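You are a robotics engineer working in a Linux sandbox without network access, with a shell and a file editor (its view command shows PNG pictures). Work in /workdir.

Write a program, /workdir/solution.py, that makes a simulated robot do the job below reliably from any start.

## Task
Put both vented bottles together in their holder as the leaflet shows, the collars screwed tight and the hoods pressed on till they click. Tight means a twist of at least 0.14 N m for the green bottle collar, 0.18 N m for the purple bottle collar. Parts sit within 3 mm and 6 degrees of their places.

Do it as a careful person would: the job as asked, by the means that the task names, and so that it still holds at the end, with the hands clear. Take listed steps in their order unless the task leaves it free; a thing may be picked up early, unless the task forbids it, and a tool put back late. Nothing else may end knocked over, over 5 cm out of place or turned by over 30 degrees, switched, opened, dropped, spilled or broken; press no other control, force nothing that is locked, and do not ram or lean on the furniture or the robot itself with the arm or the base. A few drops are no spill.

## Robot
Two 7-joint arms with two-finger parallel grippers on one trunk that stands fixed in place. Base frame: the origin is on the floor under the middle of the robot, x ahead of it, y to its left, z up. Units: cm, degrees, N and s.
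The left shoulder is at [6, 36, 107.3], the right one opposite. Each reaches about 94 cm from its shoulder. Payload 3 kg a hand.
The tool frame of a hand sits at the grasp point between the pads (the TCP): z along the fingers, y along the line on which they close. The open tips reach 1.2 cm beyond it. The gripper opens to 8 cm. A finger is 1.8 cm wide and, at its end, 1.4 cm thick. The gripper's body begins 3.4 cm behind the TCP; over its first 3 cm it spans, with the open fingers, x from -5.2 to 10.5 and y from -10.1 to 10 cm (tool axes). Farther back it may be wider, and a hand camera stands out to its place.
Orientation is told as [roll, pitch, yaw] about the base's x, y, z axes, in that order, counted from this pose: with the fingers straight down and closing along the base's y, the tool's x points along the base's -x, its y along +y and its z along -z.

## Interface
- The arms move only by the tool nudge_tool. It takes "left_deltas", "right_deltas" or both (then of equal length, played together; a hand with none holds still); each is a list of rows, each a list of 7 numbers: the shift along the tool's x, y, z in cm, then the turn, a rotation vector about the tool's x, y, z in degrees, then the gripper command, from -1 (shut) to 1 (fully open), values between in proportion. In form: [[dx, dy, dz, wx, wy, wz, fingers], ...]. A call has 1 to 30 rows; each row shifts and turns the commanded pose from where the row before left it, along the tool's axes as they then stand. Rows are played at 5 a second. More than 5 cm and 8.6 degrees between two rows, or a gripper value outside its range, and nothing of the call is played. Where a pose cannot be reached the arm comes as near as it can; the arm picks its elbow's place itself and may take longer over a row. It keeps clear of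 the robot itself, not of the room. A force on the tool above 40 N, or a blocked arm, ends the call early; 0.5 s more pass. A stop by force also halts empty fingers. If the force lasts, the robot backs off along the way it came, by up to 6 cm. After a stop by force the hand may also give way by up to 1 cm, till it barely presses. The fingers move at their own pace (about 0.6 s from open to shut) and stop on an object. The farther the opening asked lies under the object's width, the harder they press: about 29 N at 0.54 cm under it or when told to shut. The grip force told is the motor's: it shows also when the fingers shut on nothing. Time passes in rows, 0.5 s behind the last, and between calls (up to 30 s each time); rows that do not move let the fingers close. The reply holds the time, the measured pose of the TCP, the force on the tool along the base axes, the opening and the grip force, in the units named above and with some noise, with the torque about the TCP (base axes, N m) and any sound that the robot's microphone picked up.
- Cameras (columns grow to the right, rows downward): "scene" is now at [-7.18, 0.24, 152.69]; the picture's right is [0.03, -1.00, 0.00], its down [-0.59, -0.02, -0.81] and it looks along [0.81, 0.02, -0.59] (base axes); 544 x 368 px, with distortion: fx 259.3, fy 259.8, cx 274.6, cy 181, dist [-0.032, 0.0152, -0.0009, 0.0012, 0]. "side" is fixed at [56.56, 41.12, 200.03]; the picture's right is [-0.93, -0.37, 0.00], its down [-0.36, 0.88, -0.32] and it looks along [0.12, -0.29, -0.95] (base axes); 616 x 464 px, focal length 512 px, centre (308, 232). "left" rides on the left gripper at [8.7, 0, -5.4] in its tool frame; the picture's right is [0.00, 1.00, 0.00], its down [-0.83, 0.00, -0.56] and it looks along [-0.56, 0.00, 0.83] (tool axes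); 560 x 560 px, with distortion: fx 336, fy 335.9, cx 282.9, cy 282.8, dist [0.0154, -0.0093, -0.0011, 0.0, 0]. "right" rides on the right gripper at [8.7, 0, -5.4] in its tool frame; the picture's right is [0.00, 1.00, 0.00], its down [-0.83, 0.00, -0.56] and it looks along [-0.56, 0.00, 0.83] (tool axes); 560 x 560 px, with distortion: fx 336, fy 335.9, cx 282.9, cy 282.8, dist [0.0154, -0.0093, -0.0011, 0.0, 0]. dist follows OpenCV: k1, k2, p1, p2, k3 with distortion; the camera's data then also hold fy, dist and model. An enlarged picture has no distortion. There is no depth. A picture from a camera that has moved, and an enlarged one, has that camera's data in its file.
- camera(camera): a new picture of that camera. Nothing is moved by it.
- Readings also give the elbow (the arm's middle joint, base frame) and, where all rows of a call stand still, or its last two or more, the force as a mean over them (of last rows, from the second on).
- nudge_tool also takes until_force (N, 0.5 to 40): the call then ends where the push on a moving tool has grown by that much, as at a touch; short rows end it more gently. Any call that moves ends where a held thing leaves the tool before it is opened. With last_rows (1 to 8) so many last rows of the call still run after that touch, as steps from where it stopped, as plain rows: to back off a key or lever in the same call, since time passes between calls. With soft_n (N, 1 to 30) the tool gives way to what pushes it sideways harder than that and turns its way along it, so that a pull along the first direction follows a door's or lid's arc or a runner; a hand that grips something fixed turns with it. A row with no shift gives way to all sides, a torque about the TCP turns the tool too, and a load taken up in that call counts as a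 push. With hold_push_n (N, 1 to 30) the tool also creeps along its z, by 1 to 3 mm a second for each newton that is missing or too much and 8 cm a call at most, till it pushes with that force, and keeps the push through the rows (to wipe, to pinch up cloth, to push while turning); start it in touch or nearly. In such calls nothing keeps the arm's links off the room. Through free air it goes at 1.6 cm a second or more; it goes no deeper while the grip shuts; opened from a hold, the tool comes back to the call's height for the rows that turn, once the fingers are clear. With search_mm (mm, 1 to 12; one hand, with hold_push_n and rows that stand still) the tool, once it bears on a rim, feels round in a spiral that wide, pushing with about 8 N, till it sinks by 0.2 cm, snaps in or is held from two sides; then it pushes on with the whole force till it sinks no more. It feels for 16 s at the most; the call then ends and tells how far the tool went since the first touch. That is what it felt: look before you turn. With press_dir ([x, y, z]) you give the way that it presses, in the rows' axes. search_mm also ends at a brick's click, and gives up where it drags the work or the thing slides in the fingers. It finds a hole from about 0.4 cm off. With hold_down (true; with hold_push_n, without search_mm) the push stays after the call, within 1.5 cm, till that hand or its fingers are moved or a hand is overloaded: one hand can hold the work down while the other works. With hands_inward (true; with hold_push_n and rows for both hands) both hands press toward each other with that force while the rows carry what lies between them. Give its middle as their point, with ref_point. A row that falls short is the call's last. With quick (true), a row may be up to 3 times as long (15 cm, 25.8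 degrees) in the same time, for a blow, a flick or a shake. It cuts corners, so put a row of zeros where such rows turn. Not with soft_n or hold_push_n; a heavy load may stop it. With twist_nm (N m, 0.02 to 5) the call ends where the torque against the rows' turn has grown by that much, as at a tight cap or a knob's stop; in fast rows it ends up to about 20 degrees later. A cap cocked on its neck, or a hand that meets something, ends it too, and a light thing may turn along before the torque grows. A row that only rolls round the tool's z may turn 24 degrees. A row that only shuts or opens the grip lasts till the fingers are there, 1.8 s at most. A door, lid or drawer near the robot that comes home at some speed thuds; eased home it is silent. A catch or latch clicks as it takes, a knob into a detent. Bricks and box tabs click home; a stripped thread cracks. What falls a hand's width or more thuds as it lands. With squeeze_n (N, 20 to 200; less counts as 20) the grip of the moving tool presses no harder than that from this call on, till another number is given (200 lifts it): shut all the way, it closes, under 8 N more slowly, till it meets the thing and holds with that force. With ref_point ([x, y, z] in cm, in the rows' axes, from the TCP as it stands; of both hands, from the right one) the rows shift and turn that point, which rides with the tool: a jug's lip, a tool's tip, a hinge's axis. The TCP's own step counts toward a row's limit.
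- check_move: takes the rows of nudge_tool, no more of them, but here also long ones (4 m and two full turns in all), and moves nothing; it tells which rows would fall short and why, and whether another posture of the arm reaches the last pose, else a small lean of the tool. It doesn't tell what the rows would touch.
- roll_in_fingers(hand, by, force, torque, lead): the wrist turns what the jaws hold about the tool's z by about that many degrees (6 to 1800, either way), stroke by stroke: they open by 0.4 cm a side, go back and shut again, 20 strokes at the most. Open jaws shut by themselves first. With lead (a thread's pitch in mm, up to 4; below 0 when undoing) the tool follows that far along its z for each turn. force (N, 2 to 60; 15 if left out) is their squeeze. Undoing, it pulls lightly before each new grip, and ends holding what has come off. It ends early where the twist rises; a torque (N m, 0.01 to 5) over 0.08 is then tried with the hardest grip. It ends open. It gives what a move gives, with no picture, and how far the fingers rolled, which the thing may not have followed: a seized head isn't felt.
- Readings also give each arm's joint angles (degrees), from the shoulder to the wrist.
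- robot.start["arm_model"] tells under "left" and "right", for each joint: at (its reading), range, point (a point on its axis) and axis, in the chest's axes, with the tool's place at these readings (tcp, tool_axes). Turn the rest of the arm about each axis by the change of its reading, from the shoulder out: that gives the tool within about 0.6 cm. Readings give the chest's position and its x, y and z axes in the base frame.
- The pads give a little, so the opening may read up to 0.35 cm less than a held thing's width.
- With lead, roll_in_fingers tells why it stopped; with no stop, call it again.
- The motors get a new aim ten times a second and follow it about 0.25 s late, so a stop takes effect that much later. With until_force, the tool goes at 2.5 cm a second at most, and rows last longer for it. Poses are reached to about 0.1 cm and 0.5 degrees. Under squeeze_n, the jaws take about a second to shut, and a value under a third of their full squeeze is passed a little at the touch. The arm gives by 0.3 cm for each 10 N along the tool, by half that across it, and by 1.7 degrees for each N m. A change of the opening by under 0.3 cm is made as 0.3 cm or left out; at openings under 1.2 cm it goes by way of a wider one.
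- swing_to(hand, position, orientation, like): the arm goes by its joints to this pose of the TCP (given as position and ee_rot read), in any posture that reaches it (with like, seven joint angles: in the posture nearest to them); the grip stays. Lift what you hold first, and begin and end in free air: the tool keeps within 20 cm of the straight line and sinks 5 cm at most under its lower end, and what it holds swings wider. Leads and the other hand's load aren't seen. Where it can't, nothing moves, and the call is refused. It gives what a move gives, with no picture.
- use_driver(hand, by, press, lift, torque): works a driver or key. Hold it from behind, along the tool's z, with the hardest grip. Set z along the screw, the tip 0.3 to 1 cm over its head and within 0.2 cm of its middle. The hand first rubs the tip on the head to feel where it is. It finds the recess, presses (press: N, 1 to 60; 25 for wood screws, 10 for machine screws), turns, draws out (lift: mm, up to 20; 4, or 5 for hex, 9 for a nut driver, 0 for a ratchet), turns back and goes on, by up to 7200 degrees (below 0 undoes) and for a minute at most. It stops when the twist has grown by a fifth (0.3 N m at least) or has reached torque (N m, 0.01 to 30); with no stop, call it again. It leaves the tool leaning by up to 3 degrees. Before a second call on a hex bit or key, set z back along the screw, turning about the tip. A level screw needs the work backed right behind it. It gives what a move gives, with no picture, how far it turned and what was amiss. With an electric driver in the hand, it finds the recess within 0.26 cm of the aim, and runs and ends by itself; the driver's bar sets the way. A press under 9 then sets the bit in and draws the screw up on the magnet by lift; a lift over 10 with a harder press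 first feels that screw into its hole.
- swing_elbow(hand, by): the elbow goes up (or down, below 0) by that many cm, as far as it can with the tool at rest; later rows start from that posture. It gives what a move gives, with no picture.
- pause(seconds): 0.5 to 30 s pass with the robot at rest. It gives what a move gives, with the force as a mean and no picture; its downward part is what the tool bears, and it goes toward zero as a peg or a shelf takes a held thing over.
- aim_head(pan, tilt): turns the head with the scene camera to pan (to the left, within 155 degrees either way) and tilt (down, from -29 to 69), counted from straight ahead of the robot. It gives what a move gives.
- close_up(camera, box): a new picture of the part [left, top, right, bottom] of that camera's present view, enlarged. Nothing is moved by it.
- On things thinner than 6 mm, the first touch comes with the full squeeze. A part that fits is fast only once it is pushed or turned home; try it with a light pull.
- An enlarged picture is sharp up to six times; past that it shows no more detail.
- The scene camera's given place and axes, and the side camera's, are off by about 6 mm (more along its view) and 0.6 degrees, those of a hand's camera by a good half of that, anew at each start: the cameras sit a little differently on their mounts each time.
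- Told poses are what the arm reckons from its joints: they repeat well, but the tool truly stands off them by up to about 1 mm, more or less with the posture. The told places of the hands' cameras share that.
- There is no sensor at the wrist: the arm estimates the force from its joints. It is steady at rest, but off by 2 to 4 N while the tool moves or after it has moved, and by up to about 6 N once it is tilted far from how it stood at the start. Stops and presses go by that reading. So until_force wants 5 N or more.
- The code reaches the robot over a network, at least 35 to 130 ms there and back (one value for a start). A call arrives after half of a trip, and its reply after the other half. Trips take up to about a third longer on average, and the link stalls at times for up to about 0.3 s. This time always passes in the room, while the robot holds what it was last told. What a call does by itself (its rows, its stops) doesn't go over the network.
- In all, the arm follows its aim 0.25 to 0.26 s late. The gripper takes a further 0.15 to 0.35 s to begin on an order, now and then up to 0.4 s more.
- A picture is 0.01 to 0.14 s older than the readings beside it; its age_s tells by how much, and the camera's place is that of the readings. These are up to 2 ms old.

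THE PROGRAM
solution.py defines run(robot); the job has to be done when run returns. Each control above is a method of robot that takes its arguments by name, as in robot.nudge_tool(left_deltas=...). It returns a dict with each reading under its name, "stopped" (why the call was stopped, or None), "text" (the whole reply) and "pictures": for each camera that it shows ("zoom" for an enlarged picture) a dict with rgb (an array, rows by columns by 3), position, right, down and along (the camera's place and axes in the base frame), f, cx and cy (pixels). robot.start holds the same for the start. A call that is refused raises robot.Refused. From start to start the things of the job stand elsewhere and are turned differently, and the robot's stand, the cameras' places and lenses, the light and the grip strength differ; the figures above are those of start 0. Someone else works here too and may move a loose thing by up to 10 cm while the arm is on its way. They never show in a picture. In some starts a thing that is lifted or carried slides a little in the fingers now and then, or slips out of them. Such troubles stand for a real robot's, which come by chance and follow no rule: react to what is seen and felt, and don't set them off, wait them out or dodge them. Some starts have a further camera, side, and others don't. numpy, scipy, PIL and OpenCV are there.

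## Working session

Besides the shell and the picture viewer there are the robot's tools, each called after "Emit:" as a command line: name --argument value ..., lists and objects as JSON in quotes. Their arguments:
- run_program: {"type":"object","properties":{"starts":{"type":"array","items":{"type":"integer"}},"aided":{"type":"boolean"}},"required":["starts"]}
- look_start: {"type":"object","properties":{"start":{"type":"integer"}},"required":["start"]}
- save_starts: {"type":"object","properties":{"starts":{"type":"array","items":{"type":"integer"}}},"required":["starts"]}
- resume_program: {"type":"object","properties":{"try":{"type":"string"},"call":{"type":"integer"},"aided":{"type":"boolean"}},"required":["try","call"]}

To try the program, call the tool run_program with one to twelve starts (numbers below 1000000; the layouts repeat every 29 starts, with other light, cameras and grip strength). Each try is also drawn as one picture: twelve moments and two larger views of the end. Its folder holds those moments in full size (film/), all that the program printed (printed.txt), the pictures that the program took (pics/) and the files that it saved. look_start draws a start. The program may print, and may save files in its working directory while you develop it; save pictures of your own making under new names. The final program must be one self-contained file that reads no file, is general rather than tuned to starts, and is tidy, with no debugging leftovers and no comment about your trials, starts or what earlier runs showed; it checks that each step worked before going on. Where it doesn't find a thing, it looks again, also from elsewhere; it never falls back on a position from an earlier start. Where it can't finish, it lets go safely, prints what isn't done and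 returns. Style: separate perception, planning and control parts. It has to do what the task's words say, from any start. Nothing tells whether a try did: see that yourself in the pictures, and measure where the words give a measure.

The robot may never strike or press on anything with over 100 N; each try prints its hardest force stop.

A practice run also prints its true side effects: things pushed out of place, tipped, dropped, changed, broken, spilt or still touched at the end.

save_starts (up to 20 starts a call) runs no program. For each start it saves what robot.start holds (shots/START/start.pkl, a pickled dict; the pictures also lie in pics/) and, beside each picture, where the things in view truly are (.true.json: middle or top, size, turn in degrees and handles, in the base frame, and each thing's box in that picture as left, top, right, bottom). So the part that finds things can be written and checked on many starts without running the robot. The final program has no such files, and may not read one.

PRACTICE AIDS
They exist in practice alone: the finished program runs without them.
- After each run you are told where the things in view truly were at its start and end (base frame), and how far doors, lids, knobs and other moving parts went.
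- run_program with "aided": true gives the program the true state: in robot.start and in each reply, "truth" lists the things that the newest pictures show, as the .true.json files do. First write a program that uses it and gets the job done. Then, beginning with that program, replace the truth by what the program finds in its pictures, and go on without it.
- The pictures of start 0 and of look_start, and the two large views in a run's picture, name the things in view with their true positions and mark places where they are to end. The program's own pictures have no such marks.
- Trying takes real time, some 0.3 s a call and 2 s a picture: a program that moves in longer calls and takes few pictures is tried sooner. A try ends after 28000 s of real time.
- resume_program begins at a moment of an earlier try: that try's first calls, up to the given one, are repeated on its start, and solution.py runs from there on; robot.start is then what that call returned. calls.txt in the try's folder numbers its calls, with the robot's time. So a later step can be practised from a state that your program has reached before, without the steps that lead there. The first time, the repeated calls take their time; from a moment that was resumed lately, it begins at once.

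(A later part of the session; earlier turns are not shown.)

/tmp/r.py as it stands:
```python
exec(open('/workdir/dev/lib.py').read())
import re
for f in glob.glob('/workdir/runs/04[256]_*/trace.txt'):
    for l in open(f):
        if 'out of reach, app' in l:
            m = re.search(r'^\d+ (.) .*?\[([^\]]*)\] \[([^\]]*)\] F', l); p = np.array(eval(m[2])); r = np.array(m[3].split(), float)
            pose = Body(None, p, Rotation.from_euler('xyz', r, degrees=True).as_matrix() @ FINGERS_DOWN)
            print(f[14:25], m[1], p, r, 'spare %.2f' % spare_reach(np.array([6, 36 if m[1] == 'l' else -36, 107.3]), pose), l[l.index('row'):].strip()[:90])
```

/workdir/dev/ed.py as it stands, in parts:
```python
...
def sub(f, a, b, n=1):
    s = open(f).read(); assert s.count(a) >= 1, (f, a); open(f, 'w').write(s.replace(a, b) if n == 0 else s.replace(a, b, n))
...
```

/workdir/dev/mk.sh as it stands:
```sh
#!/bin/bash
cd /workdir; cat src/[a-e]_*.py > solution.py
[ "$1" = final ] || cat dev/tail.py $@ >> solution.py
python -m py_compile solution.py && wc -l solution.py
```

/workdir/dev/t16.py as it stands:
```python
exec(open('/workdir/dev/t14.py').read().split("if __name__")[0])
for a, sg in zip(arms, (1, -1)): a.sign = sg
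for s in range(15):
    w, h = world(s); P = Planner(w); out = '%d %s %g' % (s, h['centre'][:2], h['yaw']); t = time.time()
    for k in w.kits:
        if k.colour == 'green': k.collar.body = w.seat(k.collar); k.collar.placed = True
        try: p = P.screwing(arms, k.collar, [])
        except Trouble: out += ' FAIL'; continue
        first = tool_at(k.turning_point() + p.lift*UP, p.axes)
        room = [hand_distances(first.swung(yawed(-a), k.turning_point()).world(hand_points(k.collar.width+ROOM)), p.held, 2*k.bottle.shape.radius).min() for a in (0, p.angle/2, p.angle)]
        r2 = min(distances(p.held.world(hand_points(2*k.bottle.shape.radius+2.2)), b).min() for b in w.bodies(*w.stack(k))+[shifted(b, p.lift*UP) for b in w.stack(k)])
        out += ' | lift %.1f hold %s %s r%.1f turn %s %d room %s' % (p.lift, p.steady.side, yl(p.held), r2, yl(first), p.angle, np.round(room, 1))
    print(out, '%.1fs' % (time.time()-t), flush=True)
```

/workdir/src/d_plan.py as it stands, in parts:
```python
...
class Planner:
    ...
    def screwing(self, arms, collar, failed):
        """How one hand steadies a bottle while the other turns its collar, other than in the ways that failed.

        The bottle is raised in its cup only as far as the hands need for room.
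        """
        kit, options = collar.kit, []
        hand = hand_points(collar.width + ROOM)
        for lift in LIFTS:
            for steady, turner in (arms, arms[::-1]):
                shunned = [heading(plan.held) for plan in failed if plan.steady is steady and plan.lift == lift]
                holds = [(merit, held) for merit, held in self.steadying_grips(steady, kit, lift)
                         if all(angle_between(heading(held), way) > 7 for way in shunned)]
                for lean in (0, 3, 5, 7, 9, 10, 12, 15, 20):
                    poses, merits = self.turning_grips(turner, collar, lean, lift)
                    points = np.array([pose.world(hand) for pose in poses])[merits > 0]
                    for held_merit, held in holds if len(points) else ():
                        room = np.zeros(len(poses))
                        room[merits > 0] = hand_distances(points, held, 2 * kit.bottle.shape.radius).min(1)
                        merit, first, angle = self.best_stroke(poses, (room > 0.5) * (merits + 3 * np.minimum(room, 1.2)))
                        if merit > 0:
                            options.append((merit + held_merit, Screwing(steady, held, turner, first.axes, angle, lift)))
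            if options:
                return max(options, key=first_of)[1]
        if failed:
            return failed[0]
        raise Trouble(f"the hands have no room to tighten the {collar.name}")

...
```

```bash
cd /workdir; cat src/c_see.py | tail -n +331; python - <<'E'
exec(open('dev/ed.py').read())
sub(D,"(0, 3, 5, 7, 9, 11, 13, 16, 20)","(0, 3, 5, 7, 9, 10, 12, 15, 20)")
E
dev/mk.sh; python dev/t16.py
```

```text
            self.views[0].mount.offset = self.moved[-7:-1].copy()
            for view, wobble in zip(self.views, self.moved[6 * len(self.bodies):-7].reshape(-1, 6)):
                view.wobble = wobble.copy()
                view.update()

    def quality(self, body):
        """From 0 to 1: how well edges and paint bear the body out, in the views that show it."""
        marks, weights = [], []
        for outline in self.outlines:
            if outline.body is body and outline.border.sum() >= 8:
                near = np.exp(-0.5 * (outline.misses() / outline.blur / 0.8) ** 2) * np.sqrt(outline.weights)
                paint = outline.contrast(np.zeros((1, 3)))[0]
                support = (np.average(near, weights=np.sqrt(outline.trust)) + near[outline.border].mean()) / 2
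                marks.append(support * np.sqrt(max(paint, 0)))
                weights.append(outline.share_in_view)
        return float(np.dot(marks, weights) / max(sum(weights), 0.4))


def first_of(option):
    return option[0]


def second(pair):
    return pair[1]


def grid(*ranges, step):
    """All shifts within these half widths along x, y and z."""
    axes = [np.arange(-round(r / step), round(r / step) + 1) * step for r in ranges]
    return np.stack(np.meshgrid(*axes, indexing="ij"), -1).reshape(-1, 3)


def best_shift(body, views, shifts, others=()):
    """The body moved by that one of the shifts at which its paint and edges stand out most, and by how much."""
    outlines = [outline for outline in (Outline(body, view, others) for view in views) if outline.border.sum() >= 6]
    if not outlines:
        return body, 0.0
    shares = np.array([outline.share_in_view for outline in outlines])
    shares /= max(shares.sum(), 0.5)
    paint = shares @ [outline.contrast(shifts) for outline in outlines]
    chosen = np.argsort(-paint)[:150]
    shifts, paint = shifts[chosen], np.maximum(paint[chosen], 0)
    score = np.sqrt(paint) * (shares @ [outline.sharpness(shifts) for outline in outlines])
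    best = np.argmax(score - 0.015 * np.linalg.norm(shifts, axis=1))
    return Body(body.shape, body.place + shifts[best], body.axes), score[best]


def paint_spots(paint, views, height, radius, count=4):
    """Places at this height where a patch of about this radius and paint shows, the clearest first."""
    cell = 0.4
    x, y = np.meshgrid(np.arange(*WORK_AREA[0], cell), np.arange(*WORK_AREA[1], cell), indexing="ij")
    points = np.stack([x, y, np.full_like(x, height)], -1)
    total, seen = np.zeros(x.shape), np.zeros(x.shape)
    for view in views:
        pixels = view.project(points)
        shown = view.shows(pixels)
        total, seen = total + sample(paint_map(view, paint), pixels) * shown, seen + shown
    mean = total / np.maximum(seen, 1)
    patch = ndimage.gaussian_filter(mean, 0.6 * radius / cell) - ndimage.gaussian_filter(mean, 1.5 * radius / cell)
    peaks = (patch == ndimage.maximum_filter(patch, int(2 * radius / cell))) & (patch > 0.02)
    return points[peaks][np.argsort(-patch[peaks])[:count]]


def fitted(guess, views, slack, others=(), grip=None):
    """A copy of a guess fitted by its edges, and its quality."""
    body = copy.copy(guess)
    return body, Fit([body], views, [slack], others, grip).run().quality(body)


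def best_fit(guesses, views, shifts, slack, others=(), grip=None, keep=2):
    """Slides each guess to its paint, fits the best few by their edges; returns the winner and its quality."""
    slid = sorted((best_shift(guess, views, shifts, others) for guess in guesses), key=second, reverse=True)
    fits = [fitted(body, views, slack, others, grip) for body, score in slid[:keep] if score > 0.12]
    return max(fits, key=second, default=(None, 0.0))


def refit(body, view, shifts, slack, others=(), grip=None, rivals=()):
    """Fits a body where it is expected and, unless that is sure, among the shifts and rivals too."""
    best = fitted(body, [view], slack, others, grip)
    if best[1] < SURE:
        found = best_fit([body, *rivals], [view], shifts, slack, others, grip, keep=4)
        if found[1] > best[1] + 0.02:
            return found
    return best


def calibrate(bodies, views, others=()):
    """Fits the views' camera mount and the bodies together; returns how far they rose in common."""
    fit = Fit(bodies, views, [FLAT if body.shape is HOLDER else STANDING for body in bodies], others, calibrate=True)
    for body in bodies:
        around = [b for b in (*bodies, *others) if b is not body]
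        for view in views:
            alone, quality = best_fit([body], [view], grid(2.4, 2.4, 0, step=0.2), STANDING, around)
            if quality > GOOD:
                outline = Outline(alone, view, around)
                outline.find_edges(1.5)
                outline.body = body
                fit.outlines.append(outline)
    for tolerance in (30, 10, 4, 2):
        fit.step(tolerance)
    return fit.run((2.5, 1.5, 1.5))


class World:
    """Where everything was last seen, and the ways to see it again."""

    def __init__(self):
        self.counter = COUNTER
        self.kits = make_kits()
        self.parts = [part for kit in self.kits for part in kit.parts]
        self.holder = None

    def bodies(self, *left_out):
        known = [self.holder] + [kit.rack for kit in self.kits] + [part.body for part in self.parts]
        return [body for body in known if body is not None and body not in left_out]

    def next_part(self):
        """The first part in the leaflet's order that is not done."""
        return next((part for step in zip(*(kit.parts for kit in self.kits)) for part in step if not part.done), None)

    def stack(self, kit):
        """The bodies that have been put together in a kit's cup."""
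        return [part.body for part in kit.parts if part.placed]

    def top(self, *left_out):
        """The height of the tallest thing."""
        return max([self.counter + 14] + [body.at(body.shape.height)[2] for body in self.bodies(*left_out)])

    def floor(self, place):
        """The height of the surface under a place."""
        racks = [kit.rack for kit in self.kits if kit.rack is not None]
        return self.counter + RACK_FLOOR * any(rack.shape.pieces[0].beyond(rack.local(place)) < 0 for rack in racks)

    def seat(self, part):
        """The part's body as it should stand when set in its place."""
        if part.kind == "bottle":
            return Body(part.shape, self.holder.world(part.kit.cup))
        bottle = part.kit.bottle.body
        return Body(part.shape, bottle.at(part.seat - SCREWED_DOWN * min(part.turned / THREAD, 1)), bottle.axes)

    def find_standing(self, part, views):
        """Looks for a loose upright part everywhere in the views."""
        best = (None, 0.0)
        rise = VENT_ON_POST if part.kind == "vent" else RACK_FLOOR
        shape, others = part.shape, self.bodies(part.body)
        for spot in paint_spots(shape.paint, views, self.counter + rise + shape.mark[0], shape.mark[1]):
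            on_rack = part.kind == "vent" or part.kit.rack is None
            guess = Body(shape, [*spot[:2], self.counter + rise if on_rack else self.floor(spot)])
            body, quality = best_fit([guess], views, grid(3.5, 3.5, 0, step=0.25), STANDING, others)
            if quality > best[1] and body.place[0] < WORK_AREA[0][1]:
                best = (body, quality)
        return best

    def find_loose(self, views):
        """Notes the loose parts that the views show well; returns them."""
        found = []
        for part in sorted(self.parts, key=lambda part: part.kind in ("bottle", "vent")):
            body, quality = (None, 0.0) if part.placed else self.find_standing(part, views)
            if quality > (GOOD if part.body is None else min(part.sureness, SURE)):
                part.body, part.sureness = body, quality
                found.append(part)
        return found

    def find_holder(self, views):
        """Looks for the holder everywhere in the views; what stands in it moves along."""
        stacks = [body for kit in self.kits for body in self.stack(kit)]
        others = self.bodies(self.holder, *stacks)
        best = (None, 0.0)
        for spot in paint_spots(HOLDER.paint, views, self.counter + HOLDER.mark[0], HOLDER.mark[1], count=2):
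            clearest = sorted(views, key=lambda view: -view.shows(view.project(spot + grid(8, 8, 0, step=4))).mean())[:2]
            guesses = [Body(HOLDER, [*spot[:2], self.counter], yawed(a)) for a in range(0, 180, 10)]
            body, _ = best_fit(guesses, clearest, grid(4, 4, 0, step=0.4), FLAT, others, keep=1)
            for end in (0, 180) if body else ():
                guesses = [Body(HOLDER, body.place, yawed(end + a) @ body.axes) for a in range(-8, 9, 2)]
                best = max(best, best_fit(guesses, clearest, grid(1.0, 1.0, 0, step=0.2), FLAT, others), key=second)
        if best[1] > FAINT:
            self.move_holder(best[0])
        return best[1] > FAINT

    def move_holder(self, holder):
        for part in self.parts:
            if part.placed:
                part.body = part.body.carried(self.holder, holder)
        self.holder = holder

    def find_rack(self, kit, views):
        """Finds a kit's rack near where it was or, at first, by turning it about the post that holds the vent."""
        others = self.bodies(kit.rack)
        if kit.rack is not None:
            guesses = [kit.rack.swung(yawed(a), kit.rack.place) for a in range(-20, 21, 5)]
            rack, quality = best_fit(guesses, views[:3], grid(10, 10, 0, step=0.5), FLAT, others)
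        elif kit.vent.body is not None:
            post, at = np.array([*kit.vent.body.place[:2], self.counter]), kit.rack_shape.pieces[1].at
            guesses = [Body(kit.rack_shape, post - yawed(a) @ at, yawed(a)) for a in range(0, 360, 5)]
            rack, quality = best_fit(guesses, views[:3], grid(0.8, 0.8, 0, step=0.4), FLAT, others)
        else:
            return
        if quality > (FAINT if kit.rack is None else GOOD):
            kit.rack = rack

    def see_again(self, part, view, reach=1.5, slack=RESTING):
        """Refits a resting part near where it was; tells whether it is there."""
        body, quality = refit(part.body, view, grid(reach, reach, 0, step=0.15), slack, self.bodies(part.body))
        if quality > GOOD:
            part.body = body
        return quality > GOOD

    def see_held(self, part, view):
        """Refits a part in the fingers, where it may have slid or swung; tells whether it is there."""
        tool, opening = view.hand
        across, axis = tool.axes[:, 1], part.body.axis
        grip = Body(None, tool.world(PAD), np.column_stack([unit(np.cross(across, axis)), across, axis]))
        expected = part.body.reshaped(part.held_shape, across, SQUASH.get(part.kind, opening / part.width))
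        rivals = [expected.swung(turned(np.radians(a) * across), grip.place) for a in (-32, -24, -16, -8, 8, 16, 24, 32)]
        shifts = grid(0.3, 0, 2.0, step=0.1) @ grip.axes.T
        body, quality = refit(expected, view, shifts, IN_HAND, grip=grip, rivals=rivals)
        if quality > GOOD:
            part.body = body.reshaped(part.held_shape)
        return quality > GOOD

    def see_holder(self, view, least=FAINT):
        """Refits the holder near where it was; tells whether it is there."""
        rivals = [self.holder.swung(yawed(a), self.holder.place) for a in (-6, -4, -2, 2, 4, 6)]
        holder, quality = refit(self.holder, view, grid(1.2, 1.2, 0, step=0.2), FLAT, self.bodies(self.holder), rivals=rivals)
        if quality > least:
            self.move_holder(holder)
        return quality > least

    def see_stack(self, kit, view):
        """Refits a bottle in its cup together with the parts on it; tells whether it is there."""
        old = kit.bottle.body
        bottle, quality = refit(old, view, grid(1.2, 1.2, 0, step=0.15), IN_CUP, self.bodies(old))
        if quality <= FAINT:
            return False
        for part in kit.parts:
            if part.placed:
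                part.body = part.body.carried(old, bottle)
        return True

    def see_collar(self, collar, view):
        """Refits a collar on its bottle and moves the whole stack sideways with it; tells whether it is there."""
        body, quality = refit(collar.body, view, grid(0.8, 0.8, 0.4, step=0.1), SET_ON, self.bodies(collar.body))
        if quality > FAINT:
            shift = (body.middle - collar.body.middle) * [1, 1, 0]
            for part in collar.kit.parts:
                if part.placed:
                    part.body = Body(part.shape, part.body.place + shift, part.body.axes)
        return quality > FAINT

    def see_seat(self, part, view):
        """Refits what a part is set on; tells whether that is there."""
        return self.see_holder(view) if part.kind == "bottle" else self.see_stack(part.kit, view)

    def see_seated(self, part, view, least=FAINT):
        """Tells whether a part is on its stack, and notes whether it sits there as it should."""
        self.see_seat(part, view)
        seat, others = self.seat(part), self.bodies(part.body)
        rivals = [part.body.reshaped(part.shape)] if self.is_near_seat(part) else []
        body, quality = refit(seat, view, grid(0.3, 0.3, 1.0, step=0.1), SET_ON, others, rivals=rivals)
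        if quality <= least:
            return False
        part.body = body
        part.placed = self.sits(part)
        return True

    def sits(self, part):
        """Whether a part was last seen in its place; one that has sat there is given twice the benefit of doubt."""
        seat = self.seat(part)
        off = (part.body.middle - seat.middle) @ seat.axes
        misses = np.array([np.hypot(*off[:2]), max(off[2], -off[2] / 2), angle_between(part.body.axis, seat.axis)])
        return bool(np.all(misses < np.multiply(SEATED[part.kind], 1 + part.placed)))

    def square_up(self, kit):
        """Takes a stack to stand true in its cup."""
        for part in kit.parts:
            if part.placed:
                part.body = self.seat(part)

    def is_near_seat(self, part):
        return part.body is not None and np.linalg.norm(part.body.place - self.seat(part).place) < 3


1903 solution.py
0 [75.0, 1.8] -65 | lift 2.2 hold L 25/74 r1.0 turn 60/7 15 room [1.  1.3 1.2] | lift 0.0 hold R 25/74 r1.0 turn 60/0 75 room [1.4 3.  1.1] 4.9s
1 [76.9, 2.7] -85 | lift 2.2 hold L 20/74 r1.1 turn 50/7 20 room [1.2 1.2 1.1] | lift 0.0 hold R -5/74 r1.0 turn 30/7 70 room [1.2 1.9 1.2] 4.4s
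2 [73.3, 3.1] -98 | lift 0.0 hold L 25/69 r1.1 turn 50/0 25 room [0.7 0.6 0.6] | lift 0.0 hold R -10/74 r1.0 turn 25/0 75 room [1.4 3.  1.1] 3.5s
3 [78.8, 1.5] -74 | lift 2.2 hold L 20/74 r1.1 turn 45/10 15 room [0.7 0.6 0.5] | lift 0.0 hold R -15/74 r1.0 turn 15/10 65 room [1.5 1.3 1.2] 3.9s
4 [78.1, 4.7] -87 | lift 2.2 hold L 15/74 r1.1 turn 50/9 25 room [0.9 0.8 0.7] | lift 0.0 hold R -5/74 r1.0 turn 30/9 70 room [1.2 1.5 1.2] 4.1s
5 [74.4, 2.9] -92 | lift 0.0 hold L 25/69 r1.1 turn 50/0 20 room [0.7 0.6 0.6] | lift 0.0 hold R -5/74 r1.0 turn 30/0 75 room [1.4 3.  1.1] 3.1s
6 [78.6, 2.3] -91 | lift 2.2 hold L 25/74 r1.1 turn 55/7 35 room [1.2 1.1 1.1] | lift 0.0 hold R -15/74 r1.0 turn 10/10 60 room [1.4 1.3 1.2] 3.1s
7 [76.6, 4.2] -103 | lift 2.2 hold L 25/74 r1.1 turn 55/7 45 room [1.2 1.1 1.1] | lift 0.0 hold R -15/74 r1.0 turn 20/9 70 room [1.2 1.5 1.2] 4.0s
8 [70.1, 4.4] -84 | lift 0.0 hold R 40/69 r1.1 turn 65/0 25 room [0.7 0.6 0.6] | lift 0.0 hold R 5/74 r1.0 turn 40/0 75 room [1.4 3.  1.1] 3.0s
9 [78.6, 2.8] -99 | lift 2.2 hold L 20/74 r1.1 turn 50/7 35 room [1.2 1.1 1.1] | lift 0.0 hold R -15/74 r1.0 turn 10/10 60 room [1.4 1.3 1.2] 3.1s
10 [71.3, -1.0] -92 | lift 0.0 hold L 20/69 r1.1 turn 45/0 15 room [0.7 0.6 0.6] | lift 0.0 hold R -5/74 r1.0 turn 30/0 75 room [1.4 3.  1.1] 3.0s
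11 [72.0, 3.4] -95 | lift 0.0 hold R 45/69 r1.0 turn 70/0 45 room [0.7 0.6 0.6] | lift 0.0 hold R -5/74 r1.0 turn 30/0 75 room [1.4 3.  1.1] 2.9s
12 [76.1, 2.2] -87 | lift 2.2 hold L 25/74 r1.1 turn 55/7 30 room [1.2 1.1 1.1] | lift 0.0 hold R 0/74 r1.0 turn 35/7 70 room [1.2 1.9 1.2] 4.0s
13 [70.3, 5.2] -86 | lift 0.0 hold R 55/69 r1.1 turn 80/0 45 room [0.7 0.6 0.6] | lift 0.0 hold R 5/74 r1.0 turn 40/0 75 room [1.4 3.  1.1] 3.4s
14 [69.2, 4.4] -101 | lift 0.0 hold R 40/69 r1.1 turn 65/0 45 room [0.7 0.6 0.6] | lift 0.0 hold R -10/74 r1.0 turn 25/0 75 room [1.4 3.  1.1] 3.9s
```

```bash
cd /workdir; ls runs | tail -14; grep -n -B8 -A22 "^# plan" runs/050_start64/trace.txt | cut -c1-210 | head -70
```

```text
049_start39
049_start42
050_start34
050_start43
050_start59
050_start60
050_start62
050_start63
050_start64
050_start66
050_start69
050_start70
050_start71
050_start72
288-168 camera {'camera': 'right'}
289-     see_holder True  q 0.64 0.1s
290-     see_stack True  q 0.77 0.0s
291-     sits purple collar True [ 0.37 -0.16 -0.33] tilt 0.3 q 0.87 0.0s
292-     see_seated purple collar True   q 0.87 0.1s
293-     see_stack True  q 0.82 0.0s
294-     sits green teat True [ 0.08 -0.07 -0.01] tilt 0.8 q 0.89 0.0s
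295-     see_seated green teat True   q 0.89 0.1s
296:# plan left 20 turn 55 lean 10 35 2.2
297-169 r 5  [78.32, -2.93, 112.34] [ -1. -12.  55.] F [-0.9, 0.4, -0.3] Tz 0.02 w 5.49 0.0 j 9 50 33 43 -21 80 -24 
298-170 camera {'camera': 'right'}
299-     see_collar True   q 0.83 0.1s
300-171 r 6 {'until_force': 10} [78.09, -2.76, 105.79] [  0. -10.  55.] F [-3.3, 1.8, 1.0] Tz 0.09 w 5.49 0.1 j 6 49 32 54 -20 72 -23 
301-172 camera {'camera': 'right'}
302-     see_collar True   q 0.75 0.1s
303-173 camera {'camera': 'right'}
304-     see_collar True   q 0.73 0.1s
305-174 r 3 {'until_force': 10} [78.03, -2.67, 103.61] [  0. -10.  55.] F [-2.6, 1.8, 1.1] Tz 0.04 w 5.49 0.0 j 5 49 32 57 -20 69 -23 
306-175 camera {'camera': 'right'}
307-     see_collar True   q 0.58 0.1s
308-176 r 1 {'squeeze_n': 60} [78.02, -2.65, 103.62] [  0. -10.  55.] F [-2.6, 1.6, 1.2] Tz 0.08 w 4.29 27.8 j 5 49 32 57 -20 69 -23 
309-177 r 3  [78.04, -2.69, 105.81] [  0. -10.  55.] F [-1.0, 0.4, 0.2] Tz -0.03 w 4.29 28.1 j 6 49 32 54 -20 72 -23 
310-178 check_move every row is in reach
311-179 l 18  [72.64, -4.72, 100.75] [  0. -74.  20.] F [2.8, -0.7, -1.4] Tz -0.07 w 6.88 0.1 j -86 -86 97 94 23 21 68 
312-180 l 4 {'until_force': 8} [77.39, -2.88, 100.76] [  0. -74.  20.] F [1.4, -0.4, -1.1] Tz -0.15 w 6.88 0.1 j -94 -87 97 86 22 20 67 
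313-181 l 1 {'until_force': 8} [77.4, -2.97, 100.71] [ -0. -74.  20.] F [0.6, 0.0, -0.8] Tz -0.33 w 6.88 0.1 j -94 -87 97 86 22 20 68 
314-182 l 1 {'squeeze_n': 40} [77.41, -3.01, 100.68] [ -1. -74.  21.] F [1.3, -0.8, 0.1] Tz -0.27 w 4.36 28.2 j -94 -87 97 86 22 20 68 
315-183 r 1  [78.02, -2.65, 105.81] [ -0. -10.  55.] F [-0.8, 0.3, 1.7] Tz -0.03 w 5.49 0.1 j 6 49 32 53 -20 73 -23 
316-184 r 1  [78.02, -2.65, 105.78] [  0. -10.  55.] F [0.0, 0.0, 0.6] Tz 0.12 w 5.49 0.0 j 6 49 32 54 -19 72 -23 
317-185 r 1 {'squeeze_n': 22} [78.03, -2.66, 105.8] [  0. -10.  55.] F [-0.2, -0.2, 0.8] Tz 0.11 w 4.3 21.6 j 6 49 32 54 -19 72 -23 
318-186 r 10 {'twist_nm': 0.45} [78.03, -2.58, 105.71] [  0. -10.  20.] F [-2.6, 1.2, 1.6] Tz -0.11 w 4.29 21.5 j 9 46 27 58 -21 69 13 
--
540-339 l 7 {'until_force': 6} [78.55, 7.69, 106.8] [ -0. -10. -20.] F [-0.2, -1.9, 1.1] Tz -0.04 w 5.24 27.8 j 8 40 20 64 -14 67 7 STOP stopped in row 7 (left hand): the force on the tool changed by as much as
541-     lower short 0.14 q 0.72 0.0s
542-340 l 1  [78.55, 7.69, 106.79] [ -0. -10. -20.] F [-0.3, -1.9, 0.7] Tz -0.04 w 6.54 0.1 j 8 40 20 64 -14 67 7 
543-341 l 2  [78.58, 7.69, 109.79] [ -0. -10. -20.] F [1.0, -0.6, -0.3] Tz 0.01 w 6.54 0.1 j 9 40 20 59 -14 71 6 
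544-342 camera {'camera': 'left'}
545-     see_stack True  q 0.71 0.0s
546-     sits green collar True [-0.12  0.05  0.19] tilt 0.4 q 0.80 0.0s
547-     see_seated green collar True   q 0.80 0.1s
548:# plan right -15 turn 10 lean 10 60 0.0
549-343 l 5  [78.7, 7.49, 112.22] [  0. -10.  10.] F [1.2, -0.7, -0.3] Tz -0.17 w 6.54 0.0 j 15 43 13 49 -15 80 37 
550-344 camera {'camera': 'left'}
551-     see_collar True   q 0.79 0.1s
552-345 l 4 {'until_force': 10} [78.76, 7.55, 108.42] [  0. -10.  10.] F [-1.0, -1.8, -1.1] Tz -0.08 w 6.54 0.1 j 14 42 13 57 -15 73 37 
553-346 camera {'camera': 'left'}
554-     see_collar True   q 0.82 0.1s
555-347 camera {'camera': 'left'}
556-     see_collar True   q 0.82 0.1s
557-348 l 3 {'until_force': 10} [78.69, 7.53, 106.34] [  0. -10.  10.] F [0.7, -0.2, 1.4] Tz 0.04 w 6.54 0.0 j 14 42 13 60 -15 70 38 
558-349 camera {'camera': 'left'}
559-     see_collar True   q 0.85 0.1s
560-350 check_move every row is in reach
561-351 r 19  [73.05, 9.11, 100.79] [  1. -74. -16.] F [-1.2, 3.5, -2.1] Tz -0.27 w 7.84 0.1 j -88 -88 96 87 25 20 66 
562-352 r 4 {'until_force': 8} [78.01, 7.71, 100.71] [ -1. -74. -14.] F [-2.3, 4.0, -2.2] Tz -0.46 w 7.84 0.0 j -97 -88 96 78 24 21 66 
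563-353 r 1 {'squeeze_n': 40} [78.01, 7.71, 100.72] [ -1. -74. -14.] F [-2.1, 3.9, -2.1] Tz -0.45 w 5.32 27.5 j -97 -88 96 78 24 21 66 
564-354 l 1  [78.69, 7.53, 106.32] [  0. -10.  10.] F [-1.0, -1.6, 0.0] Tz -0.1 w 6.54 0.1 j 14 42 13 60 -15 70 38 
565-355 l 1  [78.69, 7.53, 106.32] [  0. -10.  10.] F [-1.1, -1.4, 0.2] Tz -0.11 w 6.54 0.1 j 14 42 13 60 -15 70 38 
566-356 l 1 {'squeeze_n': 22} [78.69, 7.55, 106.32] [  0. -10.  10.] F [-0.6, -0.9, 0.6] Tz -0.17 w 5.32 22.0 j 14 42 13 60 -15 70 38 
567-357 l 15 {'twist_nm': 0.45} [78.71, 7.51, 106.25] [ -0. -10. -50.] F [-1.4, -2.6, 3.5] Tz -0.18 w 5.32 22.1 j 4 43 25 61 -13 69 -23 
568-358 l 1  [78.7, 7.5, 106.24] [ -0. -10. -50.] F [-0.5, -0.1, 0.1] Tz -0.1 w 6.52 0.1 j 4 43 25 61 -13 69 -23 
569-359 l 8  [78.74, 7.54, 106.25] [  0. -10.  11.] F [0.0, -1.5, 0.5] Tz -0.17 w 6.52 0.0 j 15 41 11 61 -14 69 38 
570-360 l 1 {'squeeze_n': 22} [78.73, 7.54, 106.24] [  0. -10.  11.] F [-0.9, -2.6, 0.4] Tz -0.09 w 5.26 21.9 j 15 41 11 61 -14 69 38 
```

```bash
cd /workdir; python dev/resume.py 050_start64 168 "global LIFTS; LIFTS = (3.8,)" "_sb = Job.set_back" "def sb(self, arm, h): arm.go(shifted(arm.pose, np.array([0.45, -0.25, 0])), within=0.1); print('offset'); _sb(self, arm, h)" "Job.set_back = sb" "job.screw(P['purple collar']); job.stand_back(); return"
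```

```text
1925 solution.py
```

Emit:
resume_program --try "050_start64" --call 168

```text
start 64: the program ran to its end; ended at 466 s after 130 calls; force stops 0; side effects: none; picture: runs/051_start64/film.png
truly, at the start (base frame, cm): twin bottle holder middle [78.6, 2.3, 92.8], turned -91.0 degrees; tall vented bottle middle [76.5, 29.0, 98.1], turned -90.0 degrees; wide vent tube middle [77.0, 37.0, 98.1], turned 180.0 degrees; wide latex teat middle [69.0, 21.0, 93.4], turned 180.0 degrees; short vented bottle middle [80.6, -25.5, 96.6], turned -89.0 degrees; narrow vent tube middle [81.2, -33.5, 96.6], turned -179.0 degrees; narrow latex teat middle [73.0, -17.6, 93.4], turned -179.0 degrees; green bottle collar middle [76.5, 20.5, 92.5], turned 180.0 degrees; green teat hood middle [68.5, 29.0, 93.6], turned 180.0 degrees; purple bottle collar middle [80.5, -17.0, 92.5], turned -179.0 degrees; purple teat hood middle [72.6, -25.6, 93.6], turned -179.0 degrees; tall bottle rack middle [72.5, 28.5, 96.2], turned -90.0 degrees
truly, at the end (base frame, cm): twin bottle holder middle [78.6, 2.3, 92.8], turned -91.0 degrees; tall vented bottle middle [78.6, 7.6, 98.5], turned -110.0 degrees; wide vent tube middle [78.7, 7.5, 101.0], turned 160.0 degrees; wide latex teat middle [78.7, 7.5, 107.5], turned 150.0 degrees; short vented bottle middle [78.7, -3.0, 97.0], turned -80.0 degrees; narrow vent tube middle [78.7, -3.0, 99.5], turned -160.0 degrees; narrow latex teat middle [78.7, -3.0, 104.5], turned -156.0 degrees; green bottle collar middle [76.5, 20.5, 92.5], turned 180.0 degrees; green teat hood middle [68.5, 29.0, 93.6], turned 180.0 degrees; purple bottle collar middle [78.7, -3.0, 102.2], turned -38.0 degrees; purple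 teat hood middle [72.6, -25.6, 93.6], turned -179.0 degrees; tall bottle rack middle [72.5, 28.5, 96.2], turned -90.0 degrees; short bottle rack middle [76.6, -25.1, 94.7], turned -89.0 degrees
plan left 20 turn 55 lean 12 40 3.8
offset
calls 130 pics 5 real 499 cpu 3
```

```bash
cd /workdir; head -24 runs/051_start64/trace.txt | cut -c1-200; echo ...; grep -A22 "^# offset" runs/051_start64/trace.txt | cut -c1-330
```

```text
1 pause {'seconds': 0.5}
# plan left 20 turn 55 lean 12 40 3.8
2 r 5  [78.59, -2.9, 112.4] [ -1. -14.  56.] F [-0.6, 0.4, 0.4] Tz 0.13 w 5.49 0.1 j 7 48 33 46 -20 77 -24 
3 camera {'camera': 'right'}
     see_collar True   q 0.83 0.0s
4 r 6 {'until_force': 10} [78.59, -2.86, 105.5] [ -0. -12.  55.] F [-2.1, 3.7, 0.4] Tz -0.02 w 5.49 0.1 j 5 48 32 56 -19 69 -23 
5 camera {'camera': 'right'}
     see_collar True   q 0.71 0.1s
6 camera {'camera': 'right'}
     see_collar True   q 0.73 0.1s
7 r 3 {'until_force': 10} [78.53, -2.82, 103.28] [  0. -12.  55.] F [-2.5, 1.6, -0.3] Tz -0.08 w 5.49 0.0 j 4 49 32 58 -19 67 -23 
8 camera {'camera': 'right'}
     see_collar True   q 0.52 0.2s
9 r 1 {'squeeze_n': 60} [78.53, -2.83, 103.28] [  0. -12.  55.] F [-2.4, 1.7, -0.2] Tz -0.08 w 4.29 27.2 j 4 49 32 58 -19 67 -23 
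10 r 4  [78.54, -2.83, 107.03] [  0. -12.  55.] F [-0.5, 0.1, -0.2] Tz 0.04 w 4.29 27.6 j 6 49 32 53 -19 72 -24 
11 check_move every row is in reach
12 l 18  [73.2, -4.75, 100.69] [  0. -74.  20.] F [0.6, 0.5, 1.0] Tz -0.32 w 6.88 0.0 j -87 -87 97 92 22 21 69 
13 l 4 {'until_force': 8} [77.86, -3.0, 100.75] [  0. -74.  20.] F [1.7, -0.6, -0.8] Tz -0.23 w 6.88 0.0 j -95 -87 97 85 21 21 68 
14 l 1 {'squeeze_n': 40} [77.84, -2.99, 100.84] [  0. -74.  20.] F [3.9, -3.1, -0.3] Tz -0.1 w 4.35 26.9 j -95 -86 98 85 22 20 67 
15 r 1  [78.49, -2.84, 107.06] [  0. -12.  55.] F [-1.8, 1.1, -0.2] Tz 0.02 w 5.49 0.2 j 6 49 32 53 -19 72 -24 
16 r 1  [78.49, -2.84, 107.05] [  0. -12.  55.] F [-1.8, 1.1, 0.0] Tz 0.03 w 5.49 0.0 j 6 49 32 53 -19 72 -24 
17 r 1 {'squeeze_n': 22} [78.52, -2.75, 107.07] [  0. -12.  55.] F [-1.4, 2.5, -0.2] Tz -0.06 w 4.3 21.9 j 6 49 32 52 -19 72 -24 
18 r 11 {'twist_nm': 0.45} [78.55, -2.73, 106.96] [  0. -12.  15.] F [-1.0, 2.7, 1.1] Tz -0.06 w 4.3 22.2 j 10 46 26 56 -22 69 18 
19 r 1  [78.53, -2.76, 106.86] [  0. -12.  15.] F [-1.8, 1.3, -0.4] Tz 0.06 w 5.5 0.0 j 10 46 26 56 -22 69 18 
...
# offset
119 r 14 {'until_force': 6} [78.87, -2.91, 105.74] [  0. -12.  51.] F [-1.7, 1.4, 0.4] Tz 0.03 w 4.31 28.1 j 6 49 32 54 -19 70 -20 STOP stopped in row 8 (right hand): the force on the tool changed by as much as was asked; the 
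120 r 10 {'until_force': 9} [78.85, -2.88, 105.7] [  0. -12.  51.] F [-2.5, 1.2, 0.8] Tz -0.05 w 4.31 27.9 j 6 49 32 54 -19 70 -20 STOP stopped in row 4 (right hand): the force on the tool changed by as much as was asked; the 
     lower short 2.42 q 0.52 0.0s
121 r 2 {'hold_push_n': 8, 'search_mm': 8} [78.71, -2.94, 103.3] [ -0. -13.  51.] F [-2.0, 1.8, 0.4] Tz 0.04 w 4.31 28.2 j 4 48 31 61 -19 64 -19 STOP stopped in row 2 (right hand): it sank and bears again, or is held from two sides; the com the right tool went since the first touch: [-0.09, -0.05, -2.39]
122 r 1 {'until_force': 6} [78.7, -2.92, 103.3] [ -0. -13.  51.] F [-2.0, 1.6, 3.4] Tz -0.02 w 4.31 27.9 j 4 48 31 61 -19 64 -19 
     lower short 0.02 q 0.52 0.0s
123 r 1  [78.7, -2.92, 103.3] [ -0. -13.  51.] F [-1.2, 2.1, -0.8] Tz -0.02 w 5.51 0.1 j 4 48 31 61 -19 64 -19 
124 r 2  [78.72, -2.87, 105.96] [ -0. -13.  51.] F [-0.4, 0.9, -0.3] Tz 0.0 w 5.51 0.2 j 5 47 31 57 -19 67 -20 
125 r 1  [78.73, -2.89, 106.3] [ -1. -12.  51.] F [0.0, 1.9, -0.4] Tz 0.01 w 5.51 0.2 j 6 47 31 56 -19 68 -19 
126 camera {'camera': 'right'}
     see_stack True  q 0.75 0.0s
     sits purple collar True [-0.1  -0.06  0.17] tilt 0.7 q 0.77 0.0s
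     see_seated purple collar True   q 0.77 0.1s
127 r 3  [78.63, -2.92, 112.52] [ -2. -14.  52.] F [0.0, 1.4, -0.4] Tz 0.01 w 5.51 0.1 j 7 46 31 49 -18 74 -20 
128 r 13  [48.01, -38.02, 117.9] [  0. -15.   0.] F [-1.1, 3.1, 1.4] Tz -0.05 w 5.51 0.1 j -24 -36 17 139 14 60 -14 
129 l 2  [48.17, 38.14, 118.07] [  0. -15.  -0.] F [0.4, -1.7, -0.3] Tz 0.03 w 6.86 0.0 j -21 -35 14 139 12 60 -12 
130 l 2  [48.04, 37.99, 118.02] [  0. -15.  -0.] F [1.3, -0.8, 0.3] Tz 0.04 w 6.86 0.1 j -21 -35 15 139 12 60 -12 
```

```bash
cd /workdir; ls dev | tr '\n' ' '; echo; grep -l "hold_push_n" dev/*.py dev/*/*.py; ls *.md *.txt 2>/dev/null; ls runs | sed 's/_start.*//' | uniq -c | awk '{printf "%s:%s ", $2, $1}'; grep -l "hold_push" runs/*/calls.txt | head -20
```

```text
base.py data.py e1.py e10.py e11.py e12.py e2.py e3.py e4.py e5.py e6.py e7.py e8.py e9.py ed.py lib.py mk.sh out p.sh r.py rect.py resume.py rp.py sheet.py src_022 src_043 src_045 src_046 src_050 t1.py t10.py t11.py t12.py t13.py t14.py t15.py t16.py t17.py t18.py t19.py t2.py t20.py t21.py t22.py t3.py t4.py t5.py t6.py t7.py t8.py t9.py tail.py tw.py x1.py x10.py x11.py x12.py x13.py x14.py x15.py x16.py x17.py x2.py x20.py x3.py x4.py x5.py x6.py x7.py x8.py x9.py x9h.py 
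dev/base.py
dev/e10.py
dev/e6.py
dev/e7.py
dev/e8.py
dev/e9.py
dev/src_022/e_act.py
002:1 003:1 004:1 005:1 006:1 007:1 008:1 009:1 010:1 011:1 012:1 013:1 014:1 015:1 016:1 017:6 018:1 019:2 020:1 021:3 022:3 023:1 024:1 025:1 026:1 027:1 028:1 029:1 030:1 031:1 032:1 033:1 034:1 035:1 036:1 037:1 038:1 039:1 040:1 041:1 042:12 043:1 044:1 045:10 046:12 047:1 048:1 049:6 050:12 051:1 
```

```bash
cd /workdir; for f in e6 e7 e8 e9 e10; do echo "== $f"; grep -v "^$" dev/$f.py | cut -c1-220 | tail -22; done; grep -n -B12 -A10 hold_push_n dev/src_022/e_act.py | cut -c1-170 | head -90
```

```text
== e6
def run(robot):
    b = Bot(robot); b.shot('scene'); T = b.truth()
    for h in ('left',):
        S = SET[h]; N = S['N']; top = 91.8+S['H']
        off = pick(b, h, S['collar'], 1.55, 2*N+1, yaw=-10, up=113, squeeze=60)
        place(b, h, S['collar'], off, b.T[S['teat']]['centre'][:2], top-0.9, 10, up=112, above=4, over=0.6)
        ref = b.shot('scene'); zoom_on(b, 'scene', ref, [76.4,7.9,105], 13)
        names = (S['collar'], S['bottle'], S['teat'], 'twin bottle holder')
        tv(b, h, *names)
        for i in range(3):
            spin(b, h, 25, 8, 3, hold_push_n=8); b.st(h, 'spin'); tv(b, h, *names)
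        zoom_on(b, 'scene', ref, [76.4,7.9,105], 13)
    b.save()
== e7
def run(robot):
    b = Bot(robot); b.shot('side'); T = b.truth()
    h = 'left'; S = SET[h]; N = S['N']; top = 91.8+S['H']
    names = (S['collar'], S['bottle'], S['teat'], 'twin bottle holder')
    for k in range(9):
        b.fingers(h, 6.2, n=2)
        t = b.T[S['collar']]; R = tool(10); P = tcp([*t['centre'][:2], t['foot_top_z'][0]+1.8], R)
        b.go(h, (P, R)); b.settle(h, P, R)
        b.fingers(h, 0, squeeze_n=60); b.st(h, 'grip')
        r = spin(b, h, 75, 15, 3, hold_push_n=10); b.st(h, 'spin'); tv(b, h, *names)
        if r['stopped']: break
    b.save()
== e8
    h = 'left'; S = SET[h]; N = S['N']; top = 91.8+S['H']
    def rel():
        b.shot('side'); c, o = b.T[S['collar']], b.T[S['bottle']]
        return 'rel %g bottle %g holder %g z %g' % ((c['yaw']-o['yaw']+180) % 360-180, o['yaw'], b.T['twin bottle holder']['yaw'], c['foot_top_z'][0])
    b.fingers(h, 6.4, n=2)
    p, R = b.cmd[h]; b.go(h, (p+[0,0,1.5], R))
    for push in (0, 5, 10, 15, 20, 25, 30):
        b.fingers(h, 6.4, n=2)
        t = b.T[S['collar']]; R = tool(30, 0); P = np.array([*t['centre'][:2], 106.25])
        b.go(h, (P+[0,0,0.8], R), (P, R)); b.settle(h, P, R)
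        k = {}
        if push:
            b.fingers(h, 0, squeeze_n=60); k = dict(hold_push_n=push)
            spin(b, h, 0, 8, **k)
        spin(b, h, 30, 15, **k)
        log = []
        for tw in [0.8, 0.7, 0.6,0.55,0.5,0.45,0.4,0.35,0.3,0.26,0.22,0.18,0.15,0.12,0.1,0.08][(12-int(push*0.4)):]:
            r = spin(b, h, 8, 8, twist_nm=tw, **k)
            log.append((tw, b.last[h+'_ft_torque'][2], round(b.last[h+'_wrist_force'][2])))
            if r['stopped']: break
        print(push, log, rel())
    b.save()
== e9
    print(rel())
    def regrip(grip=True):
        b.fingers(h, 5.2, n=2)
        t = b.T[S['collar']]; R = tool(85); P = tcp([*t['centre'][:2], t['foot_top_z'][0]+1.8], R)
        b.go(h, (P, R)); b.settle(h, P, R)
        if grip: b.fingers(h, 0, squeeze_n=60)
    for k in range(14):
        if k: regrip()
        spin(b, h, 55, 11, hold_push_n=7); print(b.last[h+'_wrist_force'], b.last[h+'_ft_torque'], rel())
    for push in (0, 10, 20, 28):
        regrip(push > 0); k = {}
        if push:
            k = dict(hold_push_n=push); spin(b, h, 0, 8, **k)
        spin(b, h, 15, 8, **k)
        log = []
        for tw in [0.7, 0.6,0.5,0.45,0.4,0.35,0.3,0.25,0.2,0.15,0.1][{0:4,10:3,20:1,28:0}[push]:][:7]:
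            r = spin(b, h, 6, 6, twist_nm=tw, **k)
            log.append((tw, b.last[h+'_ft_torque'][2], round(b.last[h+'_wrist_force'][2])))
            if r['stopped']: break
        print(push, log, rel())
    release(b, h, S['collar'], 4.4); home(b, h)
    b.save()
== e10
    t = b.T[S['collar']]; R = tool(85); b.go(h, (tcp([*t['centre'][:2], 112], R), R))
    for push in (0, 15, 30):
        regrip(push > 0)
        if push:
            spin(b, h, 0, 10, hold_push_n=push)
        spin(b, h, 9, 6)
        log = []
        for tw in [0.5,0.45,0.4,0.36,0.32,0.28,0.24,0.2,0.16,0.12,0.08,0.05][{0:7,15:3,30:0}[push]:][:9]:
            b.call('pause', seconds=1.0); base = b.last[h+'_ft_torque'][2]; F = b.last[h+'_wrist_force'][2]
            r = spin(b, h, 5, 4, twist_nm=tw)
            log.append((tw, base, round(F), b.last[h+'_ft_torque'][2]))
            if r['stopped']: break
        print(push, log, rel())
    release(b, h, S['collar'], 4.4); home(b, h)
    for h in ('right', 'left'):
        S = SET[h]; N = S['N']; top = 91.8+S['H']
        off = pick(b, h, S['hood'], 1.65, 2*N+1, yaw=0, up=113, squeeze=20)
        place(b, h, S['hood'], off, b.T[S['collar']]['centre'][:2], top+0.4, {'left':-25,'right':60}[h], up=113, above=3, over=0.6, force=6)
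        for F in (10, 16, 22, 28):
            spin(b, h, 0, 6, hold_push_n=F); b.st(h, 'push'); tv(b, h, S['hood'], S['collar'])
        release(b, h, S['hood'], 2*N+1); home(b, h)
    b.save()
290-        part.placed = aside < 0.4 and abs(high) < 0.3 and tilt < 6
291-        if not part.placed:
292-            raise Trouble(f"the {part.name} does not sit in its place")
293-
294-    # Screwing and pressing
295-
296-    def stroke(self, arm, collar, angle, rate, push=None, **options):
297-        """Turns a gripped collar clockwise about its axis at this many degrees a row."""
298-        pose = arm.pose
299-        down = -UP @ pose.axes
300-        count = max(int(np.ceil(angle / rate)), 1)
301-        if push:
302:            options.update(hold_push_n=push, press_dir=down.tolist())
303-        rows = [[0, 0, 0, *(down * angle / count)]] * count
304-        return arm.play(rows, ref_point=pose.local(collar.body.at(collar.hold)).tolist(), **options)
305-
306-    def regrip(self, arm, collar, axes):
307-        """Opens, winds back round the collar to these axes, lines up by sight and shuts; returns its height."""
308-        arm.open_to(collar.width + ROOM)
309-        arm.go(tool_at(collar.body.at(collar.hold), axes), within=0.25, step=2.0, until_force=12)
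310-        aside, high, tilt = self.world.see_seated(collar, arm.look())
311-        print("   collar aside %.2f high %.2f tilt %.1f" % (aside, high, tilt))
312-        if not np.isfinite(aside):
```

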